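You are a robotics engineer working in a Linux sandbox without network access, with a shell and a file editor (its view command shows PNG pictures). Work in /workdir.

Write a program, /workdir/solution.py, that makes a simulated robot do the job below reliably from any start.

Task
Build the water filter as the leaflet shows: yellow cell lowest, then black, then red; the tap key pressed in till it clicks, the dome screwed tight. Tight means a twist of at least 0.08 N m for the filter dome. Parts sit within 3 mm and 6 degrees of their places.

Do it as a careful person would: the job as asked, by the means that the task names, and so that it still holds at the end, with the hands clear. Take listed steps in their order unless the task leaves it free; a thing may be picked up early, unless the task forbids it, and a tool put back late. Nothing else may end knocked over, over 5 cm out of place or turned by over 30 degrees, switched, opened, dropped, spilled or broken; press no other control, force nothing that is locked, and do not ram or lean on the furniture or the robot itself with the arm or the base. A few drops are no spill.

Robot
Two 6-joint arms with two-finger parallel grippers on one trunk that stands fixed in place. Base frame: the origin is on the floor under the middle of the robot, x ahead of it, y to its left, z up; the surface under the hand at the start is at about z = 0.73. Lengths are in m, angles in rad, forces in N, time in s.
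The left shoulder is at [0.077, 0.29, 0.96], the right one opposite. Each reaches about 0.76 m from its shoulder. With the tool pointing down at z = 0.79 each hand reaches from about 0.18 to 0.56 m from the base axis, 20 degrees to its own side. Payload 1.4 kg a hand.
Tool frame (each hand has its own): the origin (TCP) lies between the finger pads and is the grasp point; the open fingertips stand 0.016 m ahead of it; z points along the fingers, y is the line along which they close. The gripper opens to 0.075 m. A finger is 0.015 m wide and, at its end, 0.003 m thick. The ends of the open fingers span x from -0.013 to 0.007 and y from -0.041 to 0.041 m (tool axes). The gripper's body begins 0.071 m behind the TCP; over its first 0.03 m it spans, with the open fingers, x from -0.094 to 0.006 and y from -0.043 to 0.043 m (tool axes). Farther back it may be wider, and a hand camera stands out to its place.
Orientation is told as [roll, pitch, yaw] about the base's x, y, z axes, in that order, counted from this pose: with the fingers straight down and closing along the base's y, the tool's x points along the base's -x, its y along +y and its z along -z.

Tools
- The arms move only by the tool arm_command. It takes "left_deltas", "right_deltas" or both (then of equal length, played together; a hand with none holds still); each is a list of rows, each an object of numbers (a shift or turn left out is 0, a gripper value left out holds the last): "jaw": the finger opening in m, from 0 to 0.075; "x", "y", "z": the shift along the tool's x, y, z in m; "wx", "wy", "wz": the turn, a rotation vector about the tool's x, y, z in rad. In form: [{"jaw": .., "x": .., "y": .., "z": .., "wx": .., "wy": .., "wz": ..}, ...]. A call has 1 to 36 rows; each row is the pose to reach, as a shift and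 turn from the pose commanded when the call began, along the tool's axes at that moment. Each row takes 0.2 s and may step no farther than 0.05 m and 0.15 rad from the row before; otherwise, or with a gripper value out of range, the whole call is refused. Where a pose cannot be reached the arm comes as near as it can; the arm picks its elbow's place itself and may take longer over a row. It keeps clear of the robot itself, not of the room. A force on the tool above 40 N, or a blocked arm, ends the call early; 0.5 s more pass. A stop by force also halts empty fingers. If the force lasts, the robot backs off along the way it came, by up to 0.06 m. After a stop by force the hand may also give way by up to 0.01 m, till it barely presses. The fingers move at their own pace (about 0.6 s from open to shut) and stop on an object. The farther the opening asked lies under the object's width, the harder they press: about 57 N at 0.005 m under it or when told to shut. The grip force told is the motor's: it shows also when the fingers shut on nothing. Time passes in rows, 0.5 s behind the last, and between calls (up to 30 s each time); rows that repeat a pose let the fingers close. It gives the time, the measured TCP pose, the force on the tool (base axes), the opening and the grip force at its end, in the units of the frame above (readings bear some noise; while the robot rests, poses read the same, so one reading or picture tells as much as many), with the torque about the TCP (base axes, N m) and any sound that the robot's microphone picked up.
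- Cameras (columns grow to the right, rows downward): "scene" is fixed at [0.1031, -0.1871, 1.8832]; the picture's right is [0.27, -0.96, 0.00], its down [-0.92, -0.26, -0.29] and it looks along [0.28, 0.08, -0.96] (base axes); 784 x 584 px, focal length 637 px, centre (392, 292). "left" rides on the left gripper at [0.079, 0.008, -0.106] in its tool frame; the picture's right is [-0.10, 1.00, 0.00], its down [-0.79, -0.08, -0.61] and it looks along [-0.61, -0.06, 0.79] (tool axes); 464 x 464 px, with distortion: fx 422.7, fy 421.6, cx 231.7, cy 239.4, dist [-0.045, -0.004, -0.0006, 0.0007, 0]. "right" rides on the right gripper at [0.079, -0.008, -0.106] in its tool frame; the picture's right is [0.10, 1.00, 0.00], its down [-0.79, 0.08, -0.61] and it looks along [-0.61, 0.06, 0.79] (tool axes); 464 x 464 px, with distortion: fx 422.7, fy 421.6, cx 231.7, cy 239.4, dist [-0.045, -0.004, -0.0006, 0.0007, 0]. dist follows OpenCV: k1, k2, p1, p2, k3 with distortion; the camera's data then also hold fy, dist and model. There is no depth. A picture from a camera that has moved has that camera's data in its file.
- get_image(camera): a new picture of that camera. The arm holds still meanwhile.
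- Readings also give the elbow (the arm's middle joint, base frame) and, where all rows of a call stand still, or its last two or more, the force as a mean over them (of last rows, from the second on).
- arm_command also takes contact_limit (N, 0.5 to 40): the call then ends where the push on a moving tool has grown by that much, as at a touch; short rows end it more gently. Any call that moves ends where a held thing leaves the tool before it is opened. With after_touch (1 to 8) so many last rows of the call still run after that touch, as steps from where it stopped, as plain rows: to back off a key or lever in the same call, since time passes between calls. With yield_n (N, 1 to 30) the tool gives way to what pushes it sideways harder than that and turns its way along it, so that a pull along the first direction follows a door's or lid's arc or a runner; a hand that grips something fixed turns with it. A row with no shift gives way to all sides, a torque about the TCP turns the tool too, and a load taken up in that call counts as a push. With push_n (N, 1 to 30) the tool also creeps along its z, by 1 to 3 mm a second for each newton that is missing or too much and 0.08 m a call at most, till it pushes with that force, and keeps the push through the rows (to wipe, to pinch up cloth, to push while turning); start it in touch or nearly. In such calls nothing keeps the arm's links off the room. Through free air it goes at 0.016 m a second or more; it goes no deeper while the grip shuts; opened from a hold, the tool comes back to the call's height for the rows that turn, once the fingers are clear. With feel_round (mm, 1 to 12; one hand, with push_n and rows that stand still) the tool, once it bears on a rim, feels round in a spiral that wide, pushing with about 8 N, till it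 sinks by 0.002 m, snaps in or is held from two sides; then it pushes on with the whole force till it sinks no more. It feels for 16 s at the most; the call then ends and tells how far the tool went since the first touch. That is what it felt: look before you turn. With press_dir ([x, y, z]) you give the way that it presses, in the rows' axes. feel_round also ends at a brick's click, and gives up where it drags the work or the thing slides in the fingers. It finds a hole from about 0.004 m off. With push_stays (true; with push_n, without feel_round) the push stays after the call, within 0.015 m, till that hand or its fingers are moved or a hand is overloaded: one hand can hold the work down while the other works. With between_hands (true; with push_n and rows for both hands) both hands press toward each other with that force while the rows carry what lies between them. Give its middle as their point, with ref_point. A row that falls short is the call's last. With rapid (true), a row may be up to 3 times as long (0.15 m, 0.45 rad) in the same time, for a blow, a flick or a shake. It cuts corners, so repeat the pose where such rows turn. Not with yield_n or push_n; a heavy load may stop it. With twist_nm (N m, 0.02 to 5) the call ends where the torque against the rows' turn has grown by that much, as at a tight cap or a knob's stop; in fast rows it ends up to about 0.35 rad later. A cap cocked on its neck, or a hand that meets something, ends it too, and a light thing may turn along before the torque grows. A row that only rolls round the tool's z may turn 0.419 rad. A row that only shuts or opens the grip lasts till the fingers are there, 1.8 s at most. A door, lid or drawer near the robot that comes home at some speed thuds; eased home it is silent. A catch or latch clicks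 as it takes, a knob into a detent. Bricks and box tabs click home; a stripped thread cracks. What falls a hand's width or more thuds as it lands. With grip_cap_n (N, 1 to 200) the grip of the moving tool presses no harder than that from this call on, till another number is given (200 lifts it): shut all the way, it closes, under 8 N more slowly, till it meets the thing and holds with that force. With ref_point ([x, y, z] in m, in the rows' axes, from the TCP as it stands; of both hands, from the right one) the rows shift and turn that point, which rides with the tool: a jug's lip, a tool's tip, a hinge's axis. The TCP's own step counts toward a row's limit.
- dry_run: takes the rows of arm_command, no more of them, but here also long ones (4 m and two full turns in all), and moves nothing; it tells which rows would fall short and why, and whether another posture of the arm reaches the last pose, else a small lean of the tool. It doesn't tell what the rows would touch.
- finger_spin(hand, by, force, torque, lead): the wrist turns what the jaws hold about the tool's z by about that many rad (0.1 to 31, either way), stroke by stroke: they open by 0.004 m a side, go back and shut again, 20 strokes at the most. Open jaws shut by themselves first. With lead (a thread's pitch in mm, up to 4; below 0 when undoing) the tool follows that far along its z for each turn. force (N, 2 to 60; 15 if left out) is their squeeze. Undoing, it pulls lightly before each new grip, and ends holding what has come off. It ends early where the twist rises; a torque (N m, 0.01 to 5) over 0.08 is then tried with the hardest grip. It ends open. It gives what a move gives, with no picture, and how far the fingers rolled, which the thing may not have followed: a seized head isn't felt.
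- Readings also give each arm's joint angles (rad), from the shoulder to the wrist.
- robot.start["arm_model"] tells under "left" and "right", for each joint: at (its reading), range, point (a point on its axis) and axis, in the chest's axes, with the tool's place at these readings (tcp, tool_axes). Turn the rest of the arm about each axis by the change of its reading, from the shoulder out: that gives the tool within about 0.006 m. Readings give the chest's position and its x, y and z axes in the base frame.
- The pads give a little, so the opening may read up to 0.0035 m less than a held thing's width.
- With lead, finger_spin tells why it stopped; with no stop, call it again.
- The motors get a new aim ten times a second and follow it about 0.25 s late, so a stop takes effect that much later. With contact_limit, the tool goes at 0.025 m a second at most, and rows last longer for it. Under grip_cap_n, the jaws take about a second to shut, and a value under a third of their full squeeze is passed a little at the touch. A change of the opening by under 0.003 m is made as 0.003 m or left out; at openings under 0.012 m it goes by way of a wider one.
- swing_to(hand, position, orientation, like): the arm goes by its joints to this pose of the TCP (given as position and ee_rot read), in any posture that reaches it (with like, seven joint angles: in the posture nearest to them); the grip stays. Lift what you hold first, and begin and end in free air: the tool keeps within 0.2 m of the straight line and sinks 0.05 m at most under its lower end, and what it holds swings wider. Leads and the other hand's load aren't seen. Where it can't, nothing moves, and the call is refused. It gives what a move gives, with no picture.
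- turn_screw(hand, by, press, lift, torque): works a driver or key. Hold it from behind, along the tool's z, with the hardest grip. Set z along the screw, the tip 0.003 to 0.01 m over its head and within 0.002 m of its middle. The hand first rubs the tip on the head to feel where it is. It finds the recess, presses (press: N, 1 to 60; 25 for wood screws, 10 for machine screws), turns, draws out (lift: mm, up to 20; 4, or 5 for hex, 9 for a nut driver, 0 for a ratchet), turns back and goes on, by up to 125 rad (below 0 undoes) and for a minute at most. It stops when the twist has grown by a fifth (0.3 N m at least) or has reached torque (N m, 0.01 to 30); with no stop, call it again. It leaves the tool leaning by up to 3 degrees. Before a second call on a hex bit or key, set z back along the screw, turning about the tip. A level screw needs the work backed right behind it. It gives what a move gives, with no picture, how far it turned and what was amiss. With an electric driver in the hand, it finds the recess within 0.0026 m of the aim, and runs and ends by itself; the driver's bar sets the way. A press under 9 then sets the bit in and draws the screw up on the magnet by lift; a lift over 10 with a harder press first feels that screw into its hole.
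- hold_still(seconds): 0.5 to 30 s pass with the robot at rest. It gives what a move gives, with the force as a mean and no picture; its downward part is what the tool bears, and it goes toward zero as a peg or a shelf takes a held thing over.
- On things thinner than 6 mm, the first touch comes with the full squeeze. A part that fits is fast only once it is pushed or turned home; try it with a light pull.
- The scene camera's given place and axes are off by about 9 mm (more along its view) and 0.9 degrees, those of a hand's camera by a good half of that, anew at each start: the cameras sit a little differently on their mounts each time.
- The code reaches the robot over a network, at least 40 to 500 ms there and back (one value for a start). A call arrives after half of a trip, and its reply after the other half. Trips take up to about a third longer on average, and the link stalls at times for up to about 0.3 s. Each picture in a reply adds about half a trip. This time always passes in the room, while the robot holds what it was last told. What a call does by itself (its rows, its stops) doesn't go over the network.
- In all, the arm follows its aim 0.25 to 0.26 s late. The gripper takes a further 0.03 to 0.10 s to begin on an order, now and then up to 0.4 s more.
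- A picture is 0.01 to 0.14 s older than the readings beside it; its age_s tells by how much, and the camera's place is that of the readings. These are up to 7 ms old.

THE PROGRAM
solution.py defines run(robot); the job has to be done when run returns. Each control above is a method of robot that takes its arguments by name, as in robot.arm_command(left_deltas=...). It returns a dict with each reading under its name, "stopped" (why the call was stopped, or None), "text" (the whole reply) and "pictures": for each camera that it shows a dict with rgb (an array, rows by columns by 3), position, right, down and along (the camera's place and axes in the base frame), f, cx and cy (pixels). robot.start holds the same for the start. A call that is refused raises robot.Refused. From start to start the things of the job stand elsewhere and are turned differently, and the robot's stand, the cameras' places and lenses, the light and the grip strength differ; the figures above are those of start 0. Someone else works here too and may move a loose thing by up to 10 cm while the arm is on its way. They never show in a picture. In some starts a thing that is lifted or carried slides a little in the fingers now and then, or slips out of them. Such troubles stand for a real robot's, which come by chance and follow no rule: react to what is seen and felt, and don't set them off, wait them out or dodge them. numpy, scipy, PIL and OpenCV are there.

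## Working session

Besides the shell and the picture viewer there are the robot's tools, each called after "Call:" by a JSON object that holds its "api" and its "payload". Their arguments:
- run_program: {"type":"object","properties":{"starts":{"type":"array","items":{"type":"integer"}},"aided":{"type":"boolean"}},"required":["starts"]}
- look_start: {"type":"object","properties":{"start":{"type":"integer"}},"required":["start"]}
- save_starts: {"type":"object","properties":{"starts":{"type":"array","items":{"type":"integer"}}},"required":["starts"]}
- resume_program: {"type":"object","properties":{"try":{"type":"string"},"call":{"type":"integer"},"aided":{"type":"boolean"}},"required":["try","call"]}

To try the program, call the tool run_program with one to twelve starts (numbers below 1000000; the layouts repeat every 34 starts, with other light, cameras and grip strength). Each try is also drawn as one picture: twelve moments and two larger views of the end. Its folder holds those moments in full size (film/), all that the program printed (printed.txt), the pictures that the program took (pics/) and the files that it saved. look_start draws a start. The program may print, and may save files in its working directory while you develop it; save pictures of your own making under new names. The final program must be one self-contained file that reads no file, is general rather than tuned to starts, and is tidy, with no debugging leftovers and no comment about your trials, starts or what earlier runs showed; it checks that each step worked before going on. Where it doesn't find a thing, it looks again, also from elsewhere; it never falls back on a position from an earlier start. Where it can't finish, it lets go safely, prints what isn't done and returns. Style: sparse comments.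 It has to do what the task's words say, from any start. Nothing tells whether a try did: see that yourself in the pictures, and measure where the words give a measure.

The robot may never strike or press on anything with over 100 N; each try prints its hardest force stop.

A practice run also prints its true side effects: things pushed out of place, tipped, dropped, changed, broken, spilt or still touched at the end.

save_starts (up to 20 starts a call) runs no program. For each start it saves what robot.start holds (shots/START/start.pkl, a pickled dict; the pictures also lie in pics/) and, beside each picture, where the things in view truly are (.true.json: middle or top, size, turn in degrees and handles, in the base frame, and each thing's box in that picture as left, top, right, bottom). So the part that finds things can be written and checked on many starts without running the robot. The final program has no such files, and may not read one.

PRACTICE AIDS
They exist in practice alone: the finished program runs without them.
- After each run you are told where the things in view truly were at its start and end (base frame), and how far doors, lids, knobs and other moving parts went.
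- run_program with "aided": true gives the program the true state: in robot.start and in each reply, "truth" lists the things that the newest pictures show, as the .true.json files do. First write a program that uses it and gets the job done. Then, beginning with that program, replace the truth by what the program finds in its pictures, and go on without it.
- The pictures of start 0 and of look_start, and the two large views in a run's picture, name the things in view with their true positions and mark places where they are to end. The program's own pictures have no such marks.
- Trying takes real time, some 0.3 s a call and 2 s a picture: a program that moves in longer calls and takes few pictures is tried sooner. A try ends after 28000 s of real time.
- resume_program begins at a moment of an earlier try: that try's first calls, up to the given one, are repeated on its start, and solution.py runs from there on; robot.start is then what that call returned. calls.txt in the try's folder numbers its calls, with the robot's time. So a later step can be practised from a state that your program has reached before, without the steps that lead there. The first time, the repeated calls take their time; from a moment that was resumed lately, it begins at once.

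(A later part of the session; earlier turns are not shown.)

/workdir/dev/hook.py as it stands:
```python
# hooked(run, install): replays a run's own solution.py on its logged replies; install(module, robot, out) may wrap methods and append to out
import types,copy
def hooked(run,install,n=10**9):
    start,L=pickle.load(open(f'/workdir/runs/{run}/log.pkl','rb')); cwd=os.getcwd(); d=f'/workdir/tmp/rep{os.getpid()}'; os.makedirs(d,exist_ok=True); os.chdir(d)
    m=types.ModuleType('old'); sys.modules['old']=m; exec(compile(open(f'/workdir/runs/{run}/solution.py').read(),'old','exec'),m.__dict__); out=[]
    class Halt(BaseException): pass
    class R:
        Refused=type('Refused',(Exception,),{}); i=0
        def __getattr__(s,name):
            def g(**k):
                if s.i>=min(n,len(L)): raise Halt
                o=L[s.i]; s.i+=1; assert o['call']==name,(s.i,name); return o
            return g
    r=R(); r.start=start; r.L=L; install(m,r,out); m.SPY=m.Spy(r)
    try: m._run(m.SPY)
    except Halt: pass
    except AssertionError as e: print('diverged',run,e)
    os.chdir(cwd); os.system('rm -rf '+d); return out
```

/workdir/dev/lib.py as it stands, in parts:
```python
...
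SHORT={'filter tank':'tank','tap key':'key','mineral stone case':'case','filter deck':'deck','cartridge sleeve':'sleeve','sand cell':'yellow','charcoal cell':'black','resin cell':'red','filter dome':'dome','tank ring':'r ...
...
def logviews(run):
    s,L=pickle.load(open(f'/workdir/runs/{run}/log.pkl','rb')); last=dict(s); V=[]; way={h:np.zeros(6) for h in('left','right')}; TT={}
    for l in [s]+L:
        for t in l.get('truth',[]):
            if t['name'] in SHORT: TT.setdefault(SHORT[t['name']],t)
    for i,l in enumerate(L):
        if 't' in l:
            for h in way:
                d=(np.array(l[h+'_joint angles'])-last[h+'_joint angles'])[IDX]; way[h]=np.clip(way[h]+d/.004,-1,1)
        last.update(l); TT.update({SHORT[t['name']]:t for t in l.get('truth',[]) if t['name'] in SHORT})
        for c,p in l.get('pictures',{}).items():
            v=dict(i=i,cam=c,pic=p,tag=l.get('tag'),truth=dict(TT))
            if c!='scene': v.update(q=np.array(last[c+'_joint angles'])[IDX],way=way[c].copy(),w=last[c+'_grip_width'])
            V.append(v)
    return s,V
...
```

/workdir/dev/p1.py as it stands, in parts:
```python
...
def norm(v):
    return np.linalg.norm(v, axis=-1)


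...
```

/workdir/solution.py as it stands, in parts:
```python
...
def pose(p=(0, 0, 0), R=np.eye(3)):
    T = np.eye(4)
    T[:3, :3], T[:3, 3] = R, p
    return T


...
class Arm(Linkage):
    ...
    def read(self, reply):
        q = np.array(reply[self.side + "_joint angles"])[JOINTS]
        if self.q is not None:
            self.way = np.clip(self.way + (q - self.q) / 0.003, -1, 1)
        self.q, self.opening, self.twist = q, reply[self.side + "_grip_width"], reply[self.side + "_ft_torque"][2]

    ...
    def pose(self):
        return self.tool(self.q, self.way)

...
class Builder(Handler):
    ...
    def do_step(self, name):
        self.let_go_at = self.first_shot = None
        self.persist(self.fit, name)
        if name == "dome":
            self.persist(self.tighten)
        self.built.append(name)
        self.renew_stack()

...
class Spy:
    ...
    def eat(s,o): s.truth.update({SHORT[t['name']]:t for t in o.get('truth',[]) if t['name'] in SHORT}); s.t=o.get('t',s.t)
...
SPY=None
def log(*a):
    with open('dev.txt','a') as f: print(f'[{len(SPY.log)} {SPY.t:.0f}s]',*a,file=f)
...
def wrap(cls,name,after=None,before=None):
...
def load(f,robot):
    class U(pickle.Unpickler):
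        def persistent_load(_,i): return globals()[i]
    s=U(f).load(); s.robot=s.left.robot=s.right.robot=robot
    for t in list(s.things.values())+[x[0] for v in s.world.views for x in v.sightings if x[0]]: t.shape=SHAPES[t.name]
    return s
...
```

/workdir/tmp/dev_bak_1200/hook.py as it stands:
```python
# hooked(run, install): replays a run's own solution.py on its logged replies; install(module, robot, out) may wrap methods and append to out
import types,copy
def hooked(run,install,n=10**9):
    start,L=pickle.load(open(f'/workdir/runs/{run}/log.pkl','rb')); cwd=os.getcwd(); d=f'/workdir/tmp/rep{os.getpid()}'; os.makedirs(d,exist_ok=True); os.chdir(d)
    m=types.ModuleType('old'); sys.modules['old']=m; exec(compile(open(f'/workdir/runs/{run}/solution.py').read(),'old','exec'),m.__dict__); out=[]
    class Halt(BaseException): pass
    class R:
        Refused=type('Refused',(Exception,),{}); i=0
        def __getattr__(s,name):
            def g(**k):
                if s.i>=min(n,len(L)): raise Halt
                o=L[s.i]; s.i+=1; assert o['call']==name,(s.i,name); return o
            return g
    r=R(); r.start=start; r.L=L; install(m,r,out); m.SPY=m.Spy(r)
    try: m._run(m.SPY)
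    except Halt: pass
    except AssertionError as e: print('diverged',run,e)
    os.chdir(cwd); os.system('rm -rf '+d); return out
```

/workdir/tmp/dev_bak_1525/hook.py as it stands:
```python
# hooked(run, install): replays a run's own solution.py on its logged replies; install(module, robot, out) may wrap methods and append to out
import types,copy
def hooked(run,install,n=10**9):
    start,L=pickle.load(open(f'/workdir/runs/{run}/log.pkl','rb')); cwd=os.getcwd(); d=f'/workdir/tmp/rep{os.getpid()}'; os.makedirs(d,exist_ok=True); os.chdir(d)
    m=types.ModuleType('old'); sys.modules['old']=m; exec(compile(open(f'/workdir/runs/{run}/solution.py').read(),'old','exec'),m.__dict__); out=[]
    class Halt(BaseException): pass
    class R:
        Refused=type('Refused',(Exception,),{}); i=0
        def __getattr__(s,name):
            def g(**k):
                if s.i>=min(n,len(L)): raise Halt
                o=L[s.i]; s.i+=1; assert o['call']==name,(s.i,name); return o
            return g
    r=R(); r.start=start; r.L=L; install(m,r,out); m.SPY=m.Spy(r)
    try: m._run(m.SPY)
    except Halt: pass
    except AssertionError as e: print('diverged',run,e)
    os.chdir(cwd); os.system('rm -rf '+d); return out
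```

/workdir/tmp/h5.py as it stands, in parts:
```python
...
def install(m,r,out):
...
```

Call:
{"api": "run_program", "payload": {"starts": [116,133,134,135,125,136,141,142,144,151,152,163], "aided": true}}

```text
start 116: the program ran to its end; ended at 665 s after 379 calls; force stops 0; side effects: none; picture: runs/020_start116/film.png
truly, at the start (base frame, m): mineral stone case middle [0.499, 0.295, 0.765], turned 114.0 degrees; filter deck middle [0.332, 0.285, 0.755], turned 11.0 degrees; cartridge sleeve middle [0.544, 0.375, 0.774], turned -78.0 degrees; sand cell middle [0.479, -0.127, 0.752], turned 158.0 degrees; charcoal cell middle [0.416, -0.054, 0.752], turned -134.0 degrees; resin cell middle [0.374, -0.313, 0.752], turned 37.0 degrees; tank ring middle [0.42, 0.473, 0.784], turned -2.0 degrees; tank lid middle [0.314, -0.19, 0.761], turned 89.0 degrees; tap key middle [0.511, -0.257, 0.752], turned 139.0 degrees; filter dome middle [0.252, 0.041, 0.771], turned 57.0 degrees; filter tank middle [0.411, 0.1, 0.804], turned -90.0 degrees; red checked towel middle [0.374, -0.637, 0.751], its own corners [[0.367, -0.545, 0.731], [0.305, -0.678, 0.731], [0.38, -0.726, 0.741], [0.404, -0.565, 0.731]], 25% lying open; teak board middle [0.41, 0.1, 0.742], turned -90.0 degrees
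truly, at the end (base frame, m): filter deck middle [0.431, 0.1, 0.872], turned -28.0 degrees; tank ring middle [0.431, 0.101, 0.914], turned -46.0 degrees; tank lid middle [0.432, 0.1, 0.968], turned 179.0 degrees; tap key middle [0.33, 0.1, 0.805], turned 89.0 degrees; red checked towel middle [0.374, -0.637, 0.751], its own corners [[0.367, -0.545, 0.731], [0.305, -0.678, 0.731], [0.38, -0.726, 0.741], [0.404, -0.565, 0.731]], 25% lying open
the deck is not where it was; trying again
cpu 105

start 133: the program ran to its end; ended at 684 s after 366 calls; force stops 0; side effects: none; picture: runs/020_start133/film.png
truly, at the start (base frame, m): mineral stone case middle [0.602, 0.213, 0.765], turned 93.0 degrees; filter deck middle [0.385, 0.225, 0.755], turned -90.0 degrees; cartridge sleeve middle [0.509, 0.237, 0.774], turned 42.0 degrees; sand cell middle [0.368, -0.077, 0.752], turned -5.0 degrees; charcoal cell middle [0.366, -0.155, 0.752], turned 162.0 degrees; resin cell middle [0.316, -0.073, 0.752], turned 112.0 degrees; tank ring middle [0.364, 0.444, 0.784], turned -163.0 degrees; tank lid middle [0.376, -0.321, 0.761], turned -154.0 degrees; tap key middle [0.587, -0.343, 0.752], turned -11.0 degrees; filter dome middle [0.581, -0.213, 0.771], turned 144.0 degrees; filter tank middle [0.461, 0.05, 0.804], turned -90.0 degrees; teak board middle [0.46, 0.05, 0.742], turned -90.0 degrees; red checked towel middle [0.424, -0.687, 0.751], its own corners [[0.417, -0.595, 0.731], [0.355, -0.728, 0.731], [0.431, -0.776, 0.741], [0.454, -0.615, 0.731]], 25% lying open; wooden tray middle [-0.02, -0.565, 0.741], turned 0.0 degrees
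truly, at the end (base frame, m): filter deck middle [0.482, 0.05, 0.872], turned -133.0 degrees; tank ring middle [0.481, 0.05, 0.914], turned 146.0 degrees; tank lid middle [0.481, 0.05, 0.968], turned -109.0 degrees; tap key middle [0.381, 0.051, 0.804], turned 89.0 degrees; filter dome middle [0.482, 0.05, 0.907], turned 118.0 degrees; red checked towel middle [0.424, -0.687, 0.751], its own corners [[0.417, -0.595, 0.731], [0.355, -0.728, 0.731], [0.431, -0.776, 0.741], [0.454, -0.615, 0.731]], 25% lying open; wooden tray middle [-0.02, -0.565, 0.741], turned 0.0 degrees
cpu 137

start 134: the program ran to its end; ended at 662 s after 374 calls; force stops 0; side effects: none; picture: runs/020_start134/film.png
truly, at the start (base frame, m): mineral stone case middle [0.545, 0.154, 0.765], turned -172.0 degrees; filter deck middle [0.335, 0.175, 0.755], turned -90.0 degrees; cartridge sleeve middle [0.538, 0.275, 0.774], turned -127.0 degrees; sand cell middle [0.493, -0.414, 0.752], turned -66.0 degrees; charcoal cell middle [0.306, -0.194, 0.752], turned 172.0 degrees; resin cell middle [0.509, -0.223, 0.752], turned -78.0 degrees; tank ring middle [0.344, 0.394, 0.784], turned -3.0 degrees; tank lid middle [0.343, -0.386, 0.761], turned -4.0 degrees; tap key middle [0.464, 0.153, 0.752], turned 50.0 degrees; filter dome middle [0.538, -0.327, 0.771], turned -32.0 degrees; filter tank middle [0.411, 0.0, 0.804], turned -90.0 degrees; teak board middle [0.41, 0.0, 0.742], turned -90.0 degrees; red checked towel middle [0.374, -0.737, 0.751], its own corners [[0.367, -0.645, 0.731], [0.305, -0.778, 0.731], [0.38, -0.826, 0.741], [0.404, -0.665, 0.731]], 25% lying open; filter leaflet middle [0.691, -0.31, 0.863], turned -90.0 degrees
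truly, at the end (base frame, m): mineral stone case middle [0.43, 0.0, 0.787], turned 157.0 degrees; filter deck middle [0.43, 0.0, 0.872], turned -118.0 degrees; tank ring middle [0.43, -0.001, 0.914], turned -75.0 degrees; tank lid middle [0.431, -0.001, 0.968], turned 70.0 degrees; tap key middle [0.33, 0.0, 0.804], turned 90.0 degrees; filter dome middle [0.43, 0.0, 0.907], turned -45.0 degrees
cpu 96

start 135: the program ran to its end; ended at 715 s after 374 calls; force stops 0; side effects: none; picture: runs/020_start135/film.png
truly, at the start (base frame, m): mineral stone case middle [0.47, 0.14, 0.765], turned -90.0 degrees; filter deck middle [0.335, 0.175, 0.755], turned -90.0 degrees; cartridge sleeve middle [0.548, 0.189, 0.774], turned -58.0 degrees; sand cell middle [0.541, -0.174, 0.752], turned -157.0 degrees; charcoal cell middle [0.537, -0.294, 0.752], turned -169.0 degrees; resin cell middle [0.468, -0.428, 0.752], turned 93.0 degrees; tank ring middle [0.498, 0.378, 0.784], turned 153.0 degrees; tank lid middle [0.324, -0.271, 0.761], turned -176.0 degrees; tap key middle [0.285, -0.083, 0.752], turned 8.0 degrees; filter dome middle [0.272, -0.138, 0.771], turned 83.0 degrees; filter tank middle [0.411, 0.0, 0.804], turned -90.0 degrees; teak board middle [0.41, 0.0, 0.742], turned -90.0 degrees
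truly, at the end (base frame, m): filter deck middle [0.43, 0.001, 0.872], turned -116.0 degrees; tank ring middle [0.428, 0.001, 0.914], turned 96.0 degrees; tank lid middle [0.429, 0.002, 0.968], turned -178.0 degrees; tap key middle [0.33, 0.0, 0.804], turned 89.0 degrees; filter dome middle [0.43, 0.001, 0.907], turned -18.0 degrees
cpu 104

start 125: the program ran to its end; ended at 756 s after 388 calls; force stops 0; side effects: none; picture: runs/020_start125/film.png
truly, at the start (base frame, m): mineral stone case middle [0.304, -0.074, 0.765], turned 84.0 degrees; filter deck middle [0.385, 0.175, 0.755], turned -90.0 degrees; cartridge sleeve middle [0.514, 0.184, 0.774], turned 160.0 degrees; sand cell middle [0.506, -0.385, 0.752], turned 167.0 degrees; charcoal cell middle [0.466, -0.131, 0.752], turned 27.0 degrees; resin cell middle [0.588, -0.223, 0.752], turned -78.0 degrees; tank ring middle [0.531, 0.373, 0.784], turned 159.0 degrees; tank lid middle [0.349, -0.322, 0.761], turned -94.0 degrees; tap key middle [0.57, -0.141, 0.752], turned -137.0 degrees; filter dome middle [0.32, -0.173, 0.771], turned -26.0 degrees; filter tank middle [0.461, 0.0, 0.804], turned -90.0 degrees; teak board middle [0.46, 0.0, 0.742], turned -90.0 degrees; red checked towel middle [0.424, -0.737, 0.751], its own corners [[0.417, -0.645, 0.731], [0.355, -0.778, 0.731], [0.43, -0.826, 0.741], [0.454, -0.665, 0.731]], 25% lying open; wooden tray middle [-0.02, -0.615, 0.741], turned 0.0 degrees
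truly, at the end (base frame, m): filter deck middle [0.481, 0.001, 0.872], turned -120.0 degrees; tank ring middle [0.48, 0.0, 0.914], turned 116.0 degrees; tank lid middle [0.481, 0.002, 0.968], turned -34.0 degrees; tap key middle [0.38, 0.0, 0.804], turned 91.0 degrees; filter dome middle [0.481, 0.001, 0.907], turned -52.0 degrees; wooden tray middle [-0.02, -0.615, 0.741], turned 0.0 degrees; red checked towel middle [0.424, -0.737, 0.751], its own corners [[0.417, -0.645, 0.731], [0.355, -0.778, 0.731], [0.43, -0.826, 0.741], [0.454, -0.665, 0.731]], 25% lying open
cpu 99

start 136: the program ran to its end; ended at 809 s after 404 calls; force stops 0; side effects: none; picture: runs/020_start136/film.png
truly, at the start (base frame, m): mineral stone case middle [0.52, 0.14, 0.765], turned -90.0 degrees; filter deck middle [0.385, 0.175, 0.755], turned -90.0 degrees; cartridge sleeve middle [0.303, -0.02, 0.774], turned 49.0 degrees; sand cell middle [0.319, -0.194, 0.752], turned -147.0 degrees; charcoal cell middle [0.585, -0.145, 0.752], turned 146.0 degrees; resin cell middle [0.581, -0.255, 0.752], turned -18.0 degrees; tank ring middle [0.385, 0.363, 0.784], turned -84.0 degrees; tank lid middle [0.452, -0.419, 0.761], turned -134.0 degrees; tap key middle [0.365, -0.25, 0.752], turned -9.0 degrees; filter dome middle [0.489, -0.141, 0.771], turned 179.0 degrees; filter tank middle [0.461, 0.0, 0.804], turned -90.0 degrees; teak board middle [0.46, 0.0, 0.742], turned -90.0 degrees; red checked towel middle [0.424, -0.737, 0.751], its own corners [[0.417, -0.645, 0.731], [0.355, -0.778, 0.731], [0.431, -0.826, 0.741], [0.454, -0.665, 0.731]], 25% lying open; wooden tray middle [-0.02, -0.615, 0.741], turned 0.0 degrees
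truly, at the end (base frame, m): filter deck middle [0.479, 0.001, 0.872], turned -178.0 degrees; tank ring middle [0.478, -0.001, 0.914], turned -161.0 degrees; tank lid middle [0.477, 0.0, 0.968], turned -89.0 degrees; tap key middle [0.38, 0.0, 0.804], turned 90.0 degrees; filter dome middle [0.479, 0.001, 0.907], turned 12.0 degrees; wooden tray middle [-0.02, -0.615, 0.741], turned 0.0 degrees; red checked towel middle [0.424, -0.737, 0.751], its own corners [[0.417, -0.645, 0.731], [0.355, -0.778, 0.731], [0.431, -0.826, 0.741], [0.454, -0.665, 0.731]], 25% lying open
cpu 99

start 141: the program ran to its end; ended at 701 s after 375 calls; force stops 0; side effects: none; picture: runs/020_start141/film.png
truly, at the start (base frame, m): mineral stone case middle [0.518, 0.148, 0.765], turned 8.0 degrees; filter deck middle [0.385, 0.175, 0.755], turned -90.0 degrees; cartridge sleeve middle [0.602, 0.232, 0.774], turned 145.0 degrees; sand cell middle [0.32, -0.096, 0.752], turned 4.0 degrees; charcoal cell middle [0.32, -0.039, 0.752], turned 86.0 degrees; resin cell middle [0.484, -0.418, 0.752], turned -98.0 degrees; tank ring middle [0.38, 0.389, 0.784], turned 115.0 degrees; tank lid middle [0.349, -0.401, 0.761], turned -115.0 degrees; tap key middle [0.551, -0.214, 0.752], turned -74.0 degrees; filter dome middle [0.589, -0.287, 0.771], turned 59.0 degrees; filter tank middle [0.461, 0.0, 0.804], turned -90.0 degrees; teak board middle [0.46, 0.0, 0.742], turned -90.0 degrees; red checked towel middle [0.424, -0.737, 0.751], its own corners [[0.417, -0.645, 0.731], [0.355, -0.778, 0.731], [0.43, -0.826, 0.741], [0.454, -0.665, 0.731]], 25% lying open
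truly, at the end (base frame, m): filter deck middle [0.481, 0.001, 0.872], turned -119.0 degrees; tank ring middle [0.48, 0.0, 0.914], turned 21.0 degrees; tank lid middle [0.48, 0.001, 0.968], turned -54.0 degrees; tap key middle [0.381, 0.0, 0.805], turned 91.0 degrees; filter dome middle [0.481, 0.001, 0.907], turned 32.0 degrees
cpu 97

start 142: the program ran to its end; ended at 777 s after 368 calls; force stops 0; side effects: none; picture: runs/020_start142/film.png
truly, at the start (base frame, m): mineral stone case middle [0.547, 0.196, 0.765], turned -162.0 degrees; filter deck middle [0.335, 0.225, 0.755], turned -90.0 degrees; cartridge sleeve middle [0.514, 0.278, 0.774], turned -95.0 degrees; sand cell middle [0.325, -0.107, 0.752], turned 154.0 degrees; charcoal cell middle [0.41, -0.085, 0.752], turned -21.0 degrees; resin cell middle [0.549, -0.215, 0.752], turned 16.0 degrees; tank ring middle [0.484, 0.432, 0.784], turned -41.0 degrees; tank lid middle [0.441, -0.352, 0.761], turned 88.0 degrees; tap key middle [0.506, -0.104, 0.752], turned -14.0 degrees; filter dome middle [0.268, -0.037, 0.771], turned -94.0 degrees; filter tank middle [0.411, 0.05, 0.804], turned -90.0 degrees; teak board middle [0.41, 0.05, 0.742], turned -90.0 degrees; red checked towel middle [0.374, -0.687, 0.751], its own corners [[0.367, -0.595, 0.731], [0.305, -0.728, 0.731], [0.38, -0.776, 0.741], [0.404, -0.615, 0.731]], 25% lying open; filter leaflet middle [0.697, -0.287, 0.863], turned -91.0 degrees
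truly, at the end (base frame, m): filter deck middle [0.431, 0.05, 0.872], turned -104.0 degrees; tank ring middle [0.43, 0.049, 0.914], turned -86.0 degrees; tank lid middle [0.431, 0.05, 0.968], turned 162.0 degrees; tap key middle [0.33, 0.05, 0.804], turned 89.0 degrees; filter dome middle [0.431, 0.05, 0.907], turned 176.0 degrees; filter tank middle [0.411, 0.05, 0.804], turned -90.0 degrees
cpu 158

start 144: the program ran to its end; ended at 839 s after 386 calls; force stops 0; side effects: none; picture: runs/020_start144/film.png
truly, at the start (base frame, m): mineral stone case middle [0.293, -0.053, 0.765], turned 148.0 degrees; filter deck middle [0.385, 0.175, 0.755], turned -90.0 degrees; cartridge sleeve middle [0.568, 0.181, 0.774], turned -122.0 degrees; sand cell middle [0.558, -0.402, 0.752], turned -170.0 degrees; charcoal cell middle [0.525, -0.154, 0.752], turned -12.0 degrees; resin cell middle [0.577, -0.137, 0.752], turned -166.0 degrees; tank ring middle [0.427, 0.37, 0.784], turned -145.0 degrees; tank lid middle [0.376, -0.371, 0.761], turned -107.0 degrees; tap key middle [0.55, -0.319, 0.752], turned -97.0 degrees; filter dome middle [0.367, -0.178, 0.771], turned -63.0 degrees; filter tank middle [0.461, 0.0, 0.804], turned -90.0 degrees; teak board middle [0.46, 0.0, 0.742], turned -90.0 degrees; red checked towel middle [0.424, -0.737, 0.751], its own corners [[0.417, -0.645, 0.731], [0.355, -0.778, 0.731], [0.43, -0.826, 0.741], [0.454, -0.665, 0.731]], 25% lying open; wooden tray middle [-0.02, -0.615, 0.741], turned 0.0 degrees
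truly, at the end (base frame, m): filter deck middle [0.48, 0.002, 0.872], turned -119.0 degrees; tank ring middle [0.479, 0.001, 0.914], turned 174.0 degrees; tank lid middle [0.48, 0.001, 0.968], turned -63.0 degrees; tap key middle [0.38, 0.0, 0.804], turned 89.0 degrees; filter dome middle [0.48, 0.002, 0.907], turned -94.0 degrees
cpu 99

start 151: the program ran to its end; ended at 700 s after 381 calls; force stops 0; side effects: none; picture: runs/020_start151/film.png
truly, at the start (base frame, m): mineral stone case middle [0.496, 0.249, 0.765], turned 88.0 degrees; filter deck middle [0.335, 0.225, 0.755], turned -90.0 degrees; cartridge sleeve middle [0.54, 0.341, 0.774], turned 12.0 degrees; sand cell middle [0.517, -0.312, 0.752], turned -81.0 degrees; charcoal cell middle [0.536, -0.257, 0.752], turned 174.0 degrees; resin cell middle [0.265, 0.052, 0.752], turned 128.0 degrees; tank ring middle [0.303, 0.422, 0.784], turned 163.0 degrees; tank lid middle [0.32, -0.311, 0.761], turned 22.0 degrees; tap key middle [0.424, -0.11, 0.752], turned 50.0 degrees; filter dome middle [0.312, -0.1, 0.771], turned -49.0 degrees; filter tank middle [0.411, 0.05, 0.804], turned -90.0 degrees; teak board middle [0.41, 0.05, 0.742], turned -90.0 degrees; red checked towel middle [0.374, -0.687, 0.751], its own corners [[0.367, -0.595, 0.731], [0.305, -0.728, 0.731], [0.38, -0.776, 0.741], [0.404, -0.615, 0.731]], 25% lying open; filter leaflet middle [0.691, -0.26, 0.863], turned -90.0 degrees
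truly, at the end (base frame, m): filter deck middle [0.43, 0.05, 0.872], turned -119.0 degrees; tank ring middle [0.429, 0.049, 0.914], turned 102.0 degrees; tank lid middle [0.428, 0.048, 0.968], turned 127.0 degrees; tap key middle [0.33, 0.05, 0.804], turned 90.0 degrees; filter dome middle [0.43, 0.05, 0.907], turned -118.0 degrees; red checked towel middle [0.374, -0.687, 0.751], its own corners [[0.367, -0.595, 0.731], [0.305, -0.728, 0.731], [0.38, -0.776, 0.741], [0.404, -0.615, 0.731]], 25% lying open
cpu 107

start 152: the program ran to its end; ended at 753 s after 387 calls; force stops 0; side effects: none; picture: runs/020_start152/film.png
truly, at the start (base frame, m): mineral stone case middle [0.589, 0.306, 0.765], turned -81.0 degrees; filter deck middle [0.385, 0.175, 0.755], turned -90.0 degrees; cartridge sleeve middle [0.545, 0.13, 0.774], turned 99.0 degrees; sand cell middle [0.607, -0.086, 0.752], turned -171.0 degrees; charcoal cell middle [0.581, -0.259, 0.752], turned -176.0 degrees; resin cell middle [0.446, -0.189, 0.752], turned -132.0 degrees; tank ring middle [0.366, 0.362, 0.784], turned 141.0 degrees; tank lid middle [0.385, -0.31, 0.761], turned -90.0 degrees; tap key middle [0.505, -0.417, 0.752], turned 176.0 degrees; filter dome middle [0.298, -0.183, 0.771], turned -114.0 degrees; filter tank middle [0.461, 0.0, 0.804], turned -90.0 degrees; teak board middle [0.46, 0.0, 0.742], turned -90.0 degrees
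truly, at the end (base frame, m): mineral stone case middle [0.48, 0.0, 0.787], turned -111.0 degrees; filter deck middle [0.481, 0.001, 0.872], turned -124.0 degrees; tank ring middle [0.481, -0.001, 0.914], turned 98.0 degrees; tank lid middle [0.481, -0.001, 0.968], turned -59.0 degrees; tap key middle [0.381, 0.0, 0.804], turned 90.0 degrees; filter dome middle [0.481, 0.001, 0.907], turned 157.0 degrees; wooden tray middle [-0.02, -0.615, 0.741], turned 0.0 degrees
cpu 102

start 163: the program ran to its end; ended at 831 s after 445 calls; force stops 0; side effects: none; picture: runs/020_start163/film.png
truly, at the start (base frame, m): mineral stone case middle [0.568, 0.225, 0.765], turned 15.0 degrees; filter deck middle [0.385, 0.175, 0.755], turned -90.0 degrees; cartridge sleeve middle [0.319, 0.01, 0.774], turned -16.0 degrees; sand cell middle [0.513, -0.454, 0.746], turned 177.0 degrees; charcoal cell middle [0.595, -0.206, 0.752], turned 122.0 degrees; resin cell middle [0.377, -0.17, 0.752], turned 128.0 degrees; tank ring middle [0.417, 0.361, 0.784], turned 129.0 degrees; tank lid middle [0.374, -0.371, 0.761], turned 92.0 degrees; tap key middle [0.612, -0.302, 0.752], turned -34.0 degrees; filter dome middle [0.29, -0.174, 0.771], turned 55.0 degrees; filter tank middle [0.461, 0.0, 0.804], turned -90.0 degrees; teak board middle [0.46, 0.0, 0.742], turned -90.0 degrees; red checked towel middle [0.424, -0.737, 0.751], its own corners [[0.417, -0.645, 0.731], [0.355, -0.778, 0.731], [0.43, -0.826, 0.741], [0.454, -0.665, 0.731]], 25% lying open; wooden tray middle [-0.02, -0.615, 0.741], turned 0.0 degrees
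truly, at the end (base frame, m): filter deck middle [0.48, 0.001, 0.872], turned -123.0 degrees; tank ring middle [0.481, 0.002, 0.914], turned 87.0 degrees; tank lid middle [0.481, 0.002, 0.968], turned 136.0 degrees; tap key middle [0.38, 0.0, 0.804], turned 92.0 degrees; filter dome middle [0.48, 0.001, 0.907], turned -37.0 degrees
the yellow is not where it was; trying again
the yellow slipped out of the fingers; trying again
the red slipped out of the fingers; trying again
cpu 147
```

```bash
cd /workdir; sort -k2 -n -r tmp/memlog.txt | head -3; python dev/sumry.py 020; python dev/offs.py 020
```

```text
16:06:58 3544 344796 python3.13 330140 python3.13 323720 python3.13
16:06:48 3511 345628 python3.13 344716 python3.13 337376 python3.13
16:05:38 3472 334392 python3.13 314196 python3.13 312316 python3.13
## 020_start116 calls 379 tank moved [0. 0.] 0.0 key yaw 89.0 ok 
   deck [102 184s] FAIL in pick : the deck is not where it was @ ['pick:1547']
## 020_start125 calls 388 tank moved [0. 0.] 0.0 key yaw 91.0 ok 
## 020_start133 calls 366 tank moved [1. 0.] -1.0 key yaw 89.0 OFF [('yellow', [-3.0, 1.0, -0.0], 0)]
   ring [323 600s] gauge 1 SLID [ 4.8 0.4 -3.5 2.5 -3.8 4.3]
## 020_start134 calls 374 tank moved [0. 0.] 0.0 key yaw 90.0 ok 
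   ring [334 584s] gauge 1 SLID [ 3. 0.5 -3.6 -14.1 -1.3 5.9]
## 020_start135 calls 374 tank moved [ 0. -1.] 0.0 key yaw 89.0 OFF [('lid', [-1.0, 3.0, -0.0], 0)]
## 020_start136 calls 404 tank moved [0. 0.] 0.0 key yaw 90.0 ok 
   ring [371 742s] enter lean 0.05 depth 7.7 short 0.2 [-0.2 -0.2 6.7 8.9]
## 020_start141 calls 375 tank moved [1. 0.] 0.0 key yaw 91.0 ok 
   ring [335 620s] gauge 1 SLID [ 4.1 -1.6 -4.6 23.1 7. -12.6]
## 020_start142 calls 368 tank moved [0. 0.] 0.0 key yaw 89.0 ok 
## 020_start144 calls 386 tank moved [0. 0.] 0.0 key yaw 89.0 OFF [('black', [1.0, 3.0, -0.0], 0)]
   key [75 192s] enter lean 0.25 depth 9.5 short 0.3 [ 0.1 0.7 -2.9 -2.2]
   ring [345 743s] gauge 1 SLID [ 3.5 1.2 -4.8 -22.7 -1.3 10.7]
## 020_start151 calls 381 tank moved [0. 0.] 0.0 key yaw 90.0 ok 
## 020_start152 calls 387 tank moved [1. 0.] 0.0 key yaw 90.0 ok 
## 020_start163 calls 445 tank moved [0. 0.] 0.0 key yaw 92.0 ok 
   yellow [149 310s] FAIL in pick : the yellow is not where it was @ ['pick:1547']
   yellow [165 345s] [stop] stopped in row 10 (right hand): the held thing left the tool; the commanded pose is now the measured one
   yellow [165 345s] FAIL in put_down : the yellow slipped out of the fingers @ ['put_down:1648', 'travel:1245', '_follow:2123', 'follow:1038']
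   red [221 442s] [stop] stopped in row 7 (right hand): the held thing left the tool; the commanded pose is now the measured one
   red [221 442s] FAIL in fit : the red slipped out of the fingers @ ['fit:1989', 'insert:1887', 'travel:1245', '_follow:2123']
   ring [402 746s] gauge 1 SLID [ 5.2 1.1 -4.7 -20.1 2.5 9.3]
case 12 from axis: mean [-0.6  0.4] rms 1.0 top [1.  1.1 1.4 1.4] | from base: mean [-0.6  0.4] rms 1.0 top [1.1 1.4 1.4]
deck 12 from axis: mean [0.3 0.8] rms 1.2 top [1.4 1.4 2.  2. ] | from base: mean [0.3 0.8] rms 1.2 top [1.4 2.  2. ]
sleeve 12 from axis: mean [0.6 0. ] rms 1.3 top [1.4 1.4 2.  2.2] | from base: mean [ 0.  -0.4] rms 0.8 top [1. 1. 1.]
yellow 12 from axis: mean [-0.7  0.4] rms 1.9 top [2.2 2.2 3.  3.2] | from base: mean [ 0.  -0.1] rms 0.9 top [1. 1. 1.]
black 12 from axis: mean [-0.5  0.2] rms 2.0 top [2.2 2.2 3.  3.2] | from base: mean [ 0.2 -0. ] rms 1.1 top [1.4 1.4 1.4]
red 12 from axis: mean [ 0.5 -0.1] rms 1.5 top [2.  2.  2.2 2.2] | from base: mean [-0.1 -0.1] rms 0.8 top [1. 1. 1.]
dome 12 from axis: mean [0.3 0.8] rms 1.2 top [1.4 1.4 2.  2. ] | from base: mean [0. 0.] rms 0.0 top [0. 0. 0.]
ring 12 from axis: mean [-0.4  0.1] rms 1.5 top [1.4 2.2 2.2 2.8] | from base: mean [-0.7 -0.7] rms 1.5 top [2.  2.  2.2]
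lid 12 from axis: mean [-0.1  0.4] rms 2.0 top [2.2 2.8 3.  3.2] | from base: mean [0.3 0.3] rms 1.2 top [1.4 1.4 2.2]
```

```bash
cd /workdir; cat >> dev/hook.py <<'E'
def hooked_from(run,step,install,steps=None):
    "replays from the saved state before a step on; install may also replace methods"
    start,L=pickle.load(open(f'/workdir/runs/{run}/log.pkl','rb')); cwd=os.getcwd(); d=f'/workdir/tmp/rep{os.getpid()}'; os.makedirs(d,exist_ok=True); os.chdir(d)
    m=types.ModuleType('old'); sys.modules['old']=m; exec(compile(open(f'/workdir/runs/{run}/solution.py').read(),'old','exec'),m.__dict__); out=[]
    class Halt(BaseException): pass
    class R:
        Refused=type('Refused',(Exception,),{}); i=next(i for i,l in enumerate(L) if l['tag']==step)
        def __getattr__(s,name):
            def g(**k):
                if s.i>=len(L): raise Halt
                o=L[s.i]; s.i+=1; assert o['call']==name,(s.i,name); return o
            return g
    r=R(); r.start=start; r.L=L; m.SPY=m.Spy(r)
    for l in L[:r.i]: m.SPY.eat(l); m.SPY.log.append(l)
    m.save=lambda *a:None; b=m.load(open(f'/workdir/runs/{run}/state_{step}.pkl','rb'),m.SPY); install(m,r,out)
    try:
        for s in steps or [step]: b.do_step(s)
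    except Halt: pass
    except AssertionError as e: print('diverged',run,e)
    os.chdir(cwd); os.system('rm -rf '+d); return out,b
E
cat > tmp/t3.py <<'E'
exec(open('/workdir/dev/lib.py').read()); exec(open('/workdir/dev/hook.py').read())
def inst(m,r,out):
    def tr(n):
        T=m.SPY.truth; a=np.radians(T['tank']['yaw']+90); ax=np.array(T['tank']['centre'][:2])+.019*np.array([np.cos(a),np.sin(a)]); return ((np.array(T[n]['centre'][:2])-ax)*1e3).round()
    off=lambda s,p:((p-s.things['tank'].pose[:3,3])[:2]*1e3).round(1)
    def aft(s,res,c,a,mo,*k): out.append('%s tank%d ring est %s true %s; lid est %s'%(a.side[0],s.things['tank'].close_looks,off(s,mo[:3,3]),tr('ring'),off(s,(a.pose@a.held.pose)[:3,3])))
    m.wrap(m.Builder,'enter',aft)
    m.wrap(m.Builder,'check',lambda s,res,c,n,cs:out.append('| after: tank%d ring est %s true %s; lid est %s true %s'%(s.things['tank'].close_looks,off(s,s.things['ring'].middle),tr('ring'),off(s,s.things['lid'].middle),tr('lid'))))
for d in sorted(glob.glob('/workdir/runs/020_start*')):
    run=d.split('/')[-1]; print(run[9:],*hooked_from(run,'lid',inst)[0])
E
python tmp/t3.py | tr -s ' '
```

```text
116 l tank0 ring est [ 0. -0.] true [1. 1.]; lid est [ 1. -0.1] | after: tank0 ring est [0.2 0.3] true [1. 1.]; lid est [ 1.1 -2. ] true [2. 0.]
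125 r tank0 ring est [-0. 0.] true [-0. 0.]; lid est [0. 0.6] | after: tank0 ring est [-0.3 0. ] true [-0. 0.]; lid est [0.9 0.5] true [1. 2.]
133 r tank0 ring est [ 0. -0.] true [0. 0.]; lid est [-1.1 -1. ] | after: tank0 ring est [-0.7 0.2] true [0. 0.]; lid est [-1.2 0.7] true [0. 0.]
134 r tank0 ring est [0. 0.] true [ 0. -1.]; lid est [ 0.1 -0.4] | after: tank0 ring est [-0.1 -0.2] true [ 0. -1.]; lid est [ 1.4 -0.1] true [ 1. -1.]
135 r tank0 ring est [ 0. -0.] true [-2. 2.]; lid est [-0.5 0.1] | after: tank0 ring est [0. 0.3] true [-2. 2.]; lid est [-0.2 0.4] true [-1. 3.]
136 r tank0 ring est [ 0. -0.] true [-2. -1.]; lid est [-1.7 -1.4] | after: tank0 ring est [-0.5 -0.5] true [-2. -1.]; lid est [-1.3 -0.1] true [-3. 0.]
141 r tank0 ring est [-0. -0.] true [-1. 0.]; lid est [-0.9 -0.3] | after: tank0 ring est [ 0.1 -0.1] true [-1. 0.]; lid est [-0.1 0.7] true [-1. 1.]
142 r tank0 ring est [0. 0.] true [ 0. -1.]; lid est [-0.2 -0.4] | after: tank0 ring est [-0.1 0.4] true [ 0. -1.]; lid est [-0.3 0.6] true [1. 0.]
144 r tank0 ring est [-0. -0.] true [-1. 1.]; lid est [ 1.2 -0.6] | after: tank0 ring est [-0. 0.] true [-1. 1.]; lid est [1.5 0.8] true [-0. 1.]
151 r tank0 ring est [-0. -0.] true [-1. -1.]; lid est [-2.2 -0.9] | after: tank0 ring est [-0.3 -0.3] true [-1. -1.]; lid est [-2.1 -0.1] true [-2. -2.]
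152 r tank0 ring est [0. 0.] true [-0. -1.]; lid est [ 0.1 -0.5] | after: tank0 ring est [-0. -0.6] true [-0. -1.]; lid est [-0.2 0.5] true [-0. -1.]
163 r tank0 ring est [0. 0.] true [1. 2.]; lid est [1. 0.5] | after: tank0 ring est [0.3 0.2] true [1. 2.]; lid est [1. 1.6] true [1. 2.]
```

```bash
cd /workdir; cat > tmp/t4.py <<'E'
exec(open('/workdir/dev/lib.py').read())
for run in sys.argv[1:]:
    s,L=pickle.load(open(f'/workdir/runs/{run}/log.pkl','rb')); T={}; last=None; o=[]
    for i,l in enumerate(L):
        now={SHORT[t['name']]:t for t in l.get('truth',[]) if t['name'] in SHORT}; T.update(now)
        if l['tag'] in('ring','lid') and l.get('pictures'):
            ax=np.array(T['tank']['centre'][:2])+[.019,0]
            f=lambda n:'%s%s'%(n[0],((np.array(now[n]['centre'])-np.r_[ax,{'deck':.872,'ring':.914,'lid':.968}[n]])*1e3).round().astype(int).tolist()) if n in now and norm(np.array(now[n]['centre'][:2])-ax)<.01 else ''
            o.append('%d%s %s'%(i,list(l['pictures'])[0][0],''.join(f(n) for n in('deck','ring','lid')).replace(' ','')))
    print(run,' | '.join(o))
E
python tmp/t4.py 020_start135 020_start136 020_start151 019_start122 019_start124
```

```text
020_start135 327s d[1,0,0] | 329l d[1,0,0] | 333l d[1,0,0] | 336l d[1,0,0]r[-1,3,80] | 337r d[1,0,0]r[-1,3,80] | 339l d[1,0,0]r[-3,4,15] | 347r d[0,2,0]r[-1,3,0] | 350s d[0,2,0]r[-1,3,0] | 352r d[0,2,0]r[-1,3,0] | 356r d[0,2,0]r[-1,3,0] | 359r d[0,2,0]r[-1,3,0]l[-1,-3,34] | 360l d[0,2,0]r[-1,3,0]l[-1,-3,34] | 362r d[0,2,0]r[-1,3,0]l[-3,1,16] | 370l d[0,2,0]r[-2,2,0]l[-1,3,0]
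020_start136 344s d[-1,0,0] | 346l d[-1,0,0] | 350l d[-1,0,0] | 353l d[-1,0,0]r[-3,5,80] | 354r d[-1,0,0]r[-3,5,80] | 356l d[-1,0,0]r[-3,4,12] | 364l d[-1,0,0]r[-8,4,19] | 365r d[-1,0,0]r[-8,3,19] | 373r d[-1,1,0]r[-1,0,0] | 376r d[-1,1,0]r[-1,0,0] | 378s d[-1,1,0]r[-1,0,0] | 380r d[-1,1,0]r[-1,0,0] | 384r d[-1,1,0]r[-1,0,0] | 387r d[-1,1,0]r[-1,0,0]l[-3,-1,31] | 388l d[-1,1,0]r[-1,0,0]l[-3,-1,31] | 390r d[-1,1,0]r[-1,0,0]l[-4,0,12] | 399l d[-1,1,0]r[-2,-1,0]l[-3,0,0]
020_start151 334s d[1,-1,0] | 336l d[1,-1,0] | 340l d[1,-1,0] | 343l d[1,-1,0]r[-5,2,81] | 344r d[1,-1,0]r[-5,2,81] | 346l d[1,-1,0]r[0,0,19] | 353r d[0,0,0]r[1,0,0] | 356s d[0,0,0]r[1,0,0] | 358r d[0,0,0]r[1,0,0] | 362r d[0,0,0]r[1,0,0] | 365r d[0,0,0]r[1,0,0]l[-2,-2,32] | 366l d[0,0,0]r[1,0,0]l[-2,-2,32] | 368r d[0,0,0]r[1,0,0]l[-1,-3,10] | 376l d[0,0,0]r[-1,-1,0]l[-2,-2,0]
019_start122 343s d[0,1,0] | 345l d[0,1,0] | 347l d[0,1,0] | 349l d[0,1,0] | 353l d[0,1,0] | 356l d[0,1,0]r[-2,2,83] | 357r d[0,1,0]r[-3,2,82] | 359l d[0,1,0]r[-3,4,11] | 367r d[0,1,0]r[2,2,0] | 370s d[0,1,0]r[2,2,0] | 372r d[0,1,0]r[2,2,0] | 376r d[0,1,0]r[2,2,0] | 379r d[0,1,0]r[2,2,0]l[-3,-1,33] | 380l d[0,1,0]r[2,2,0]l[-3,-1,33] | 382r d[0,1,0]r[2,2,0]l[-1,0,16] | 391l d[0,1,0]r[-1,1,0]l[-2,1,0]
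019_start124 327s d[1,0,0] | 329l d[1,0,0] | 333l d[1,0,0] | 336l d[1,0,0]r[-2,2,79] | 337r d[1,0,0]r[-2,2,79] | 339l d[1,0,0]r[-1,2,12] | 347r d[1,1,0]r[3,0,0] | 350s d[1,1,0]r[3,0,0] | 352r d[1,1,0]r[3,0,0] | 356r d[1,1,0]r[3,0,0] | 359r d[1,1,0]r[3,0,0]l[-2,-1,32] | 360l d[1,1,0]r[3,0,0]l[-2,-1,32] | 362r d[1,1,0]r[3,0,0]l[0,0,15] | 372l d[1,1,0]r[0,0,0]l[1,0,0]
```

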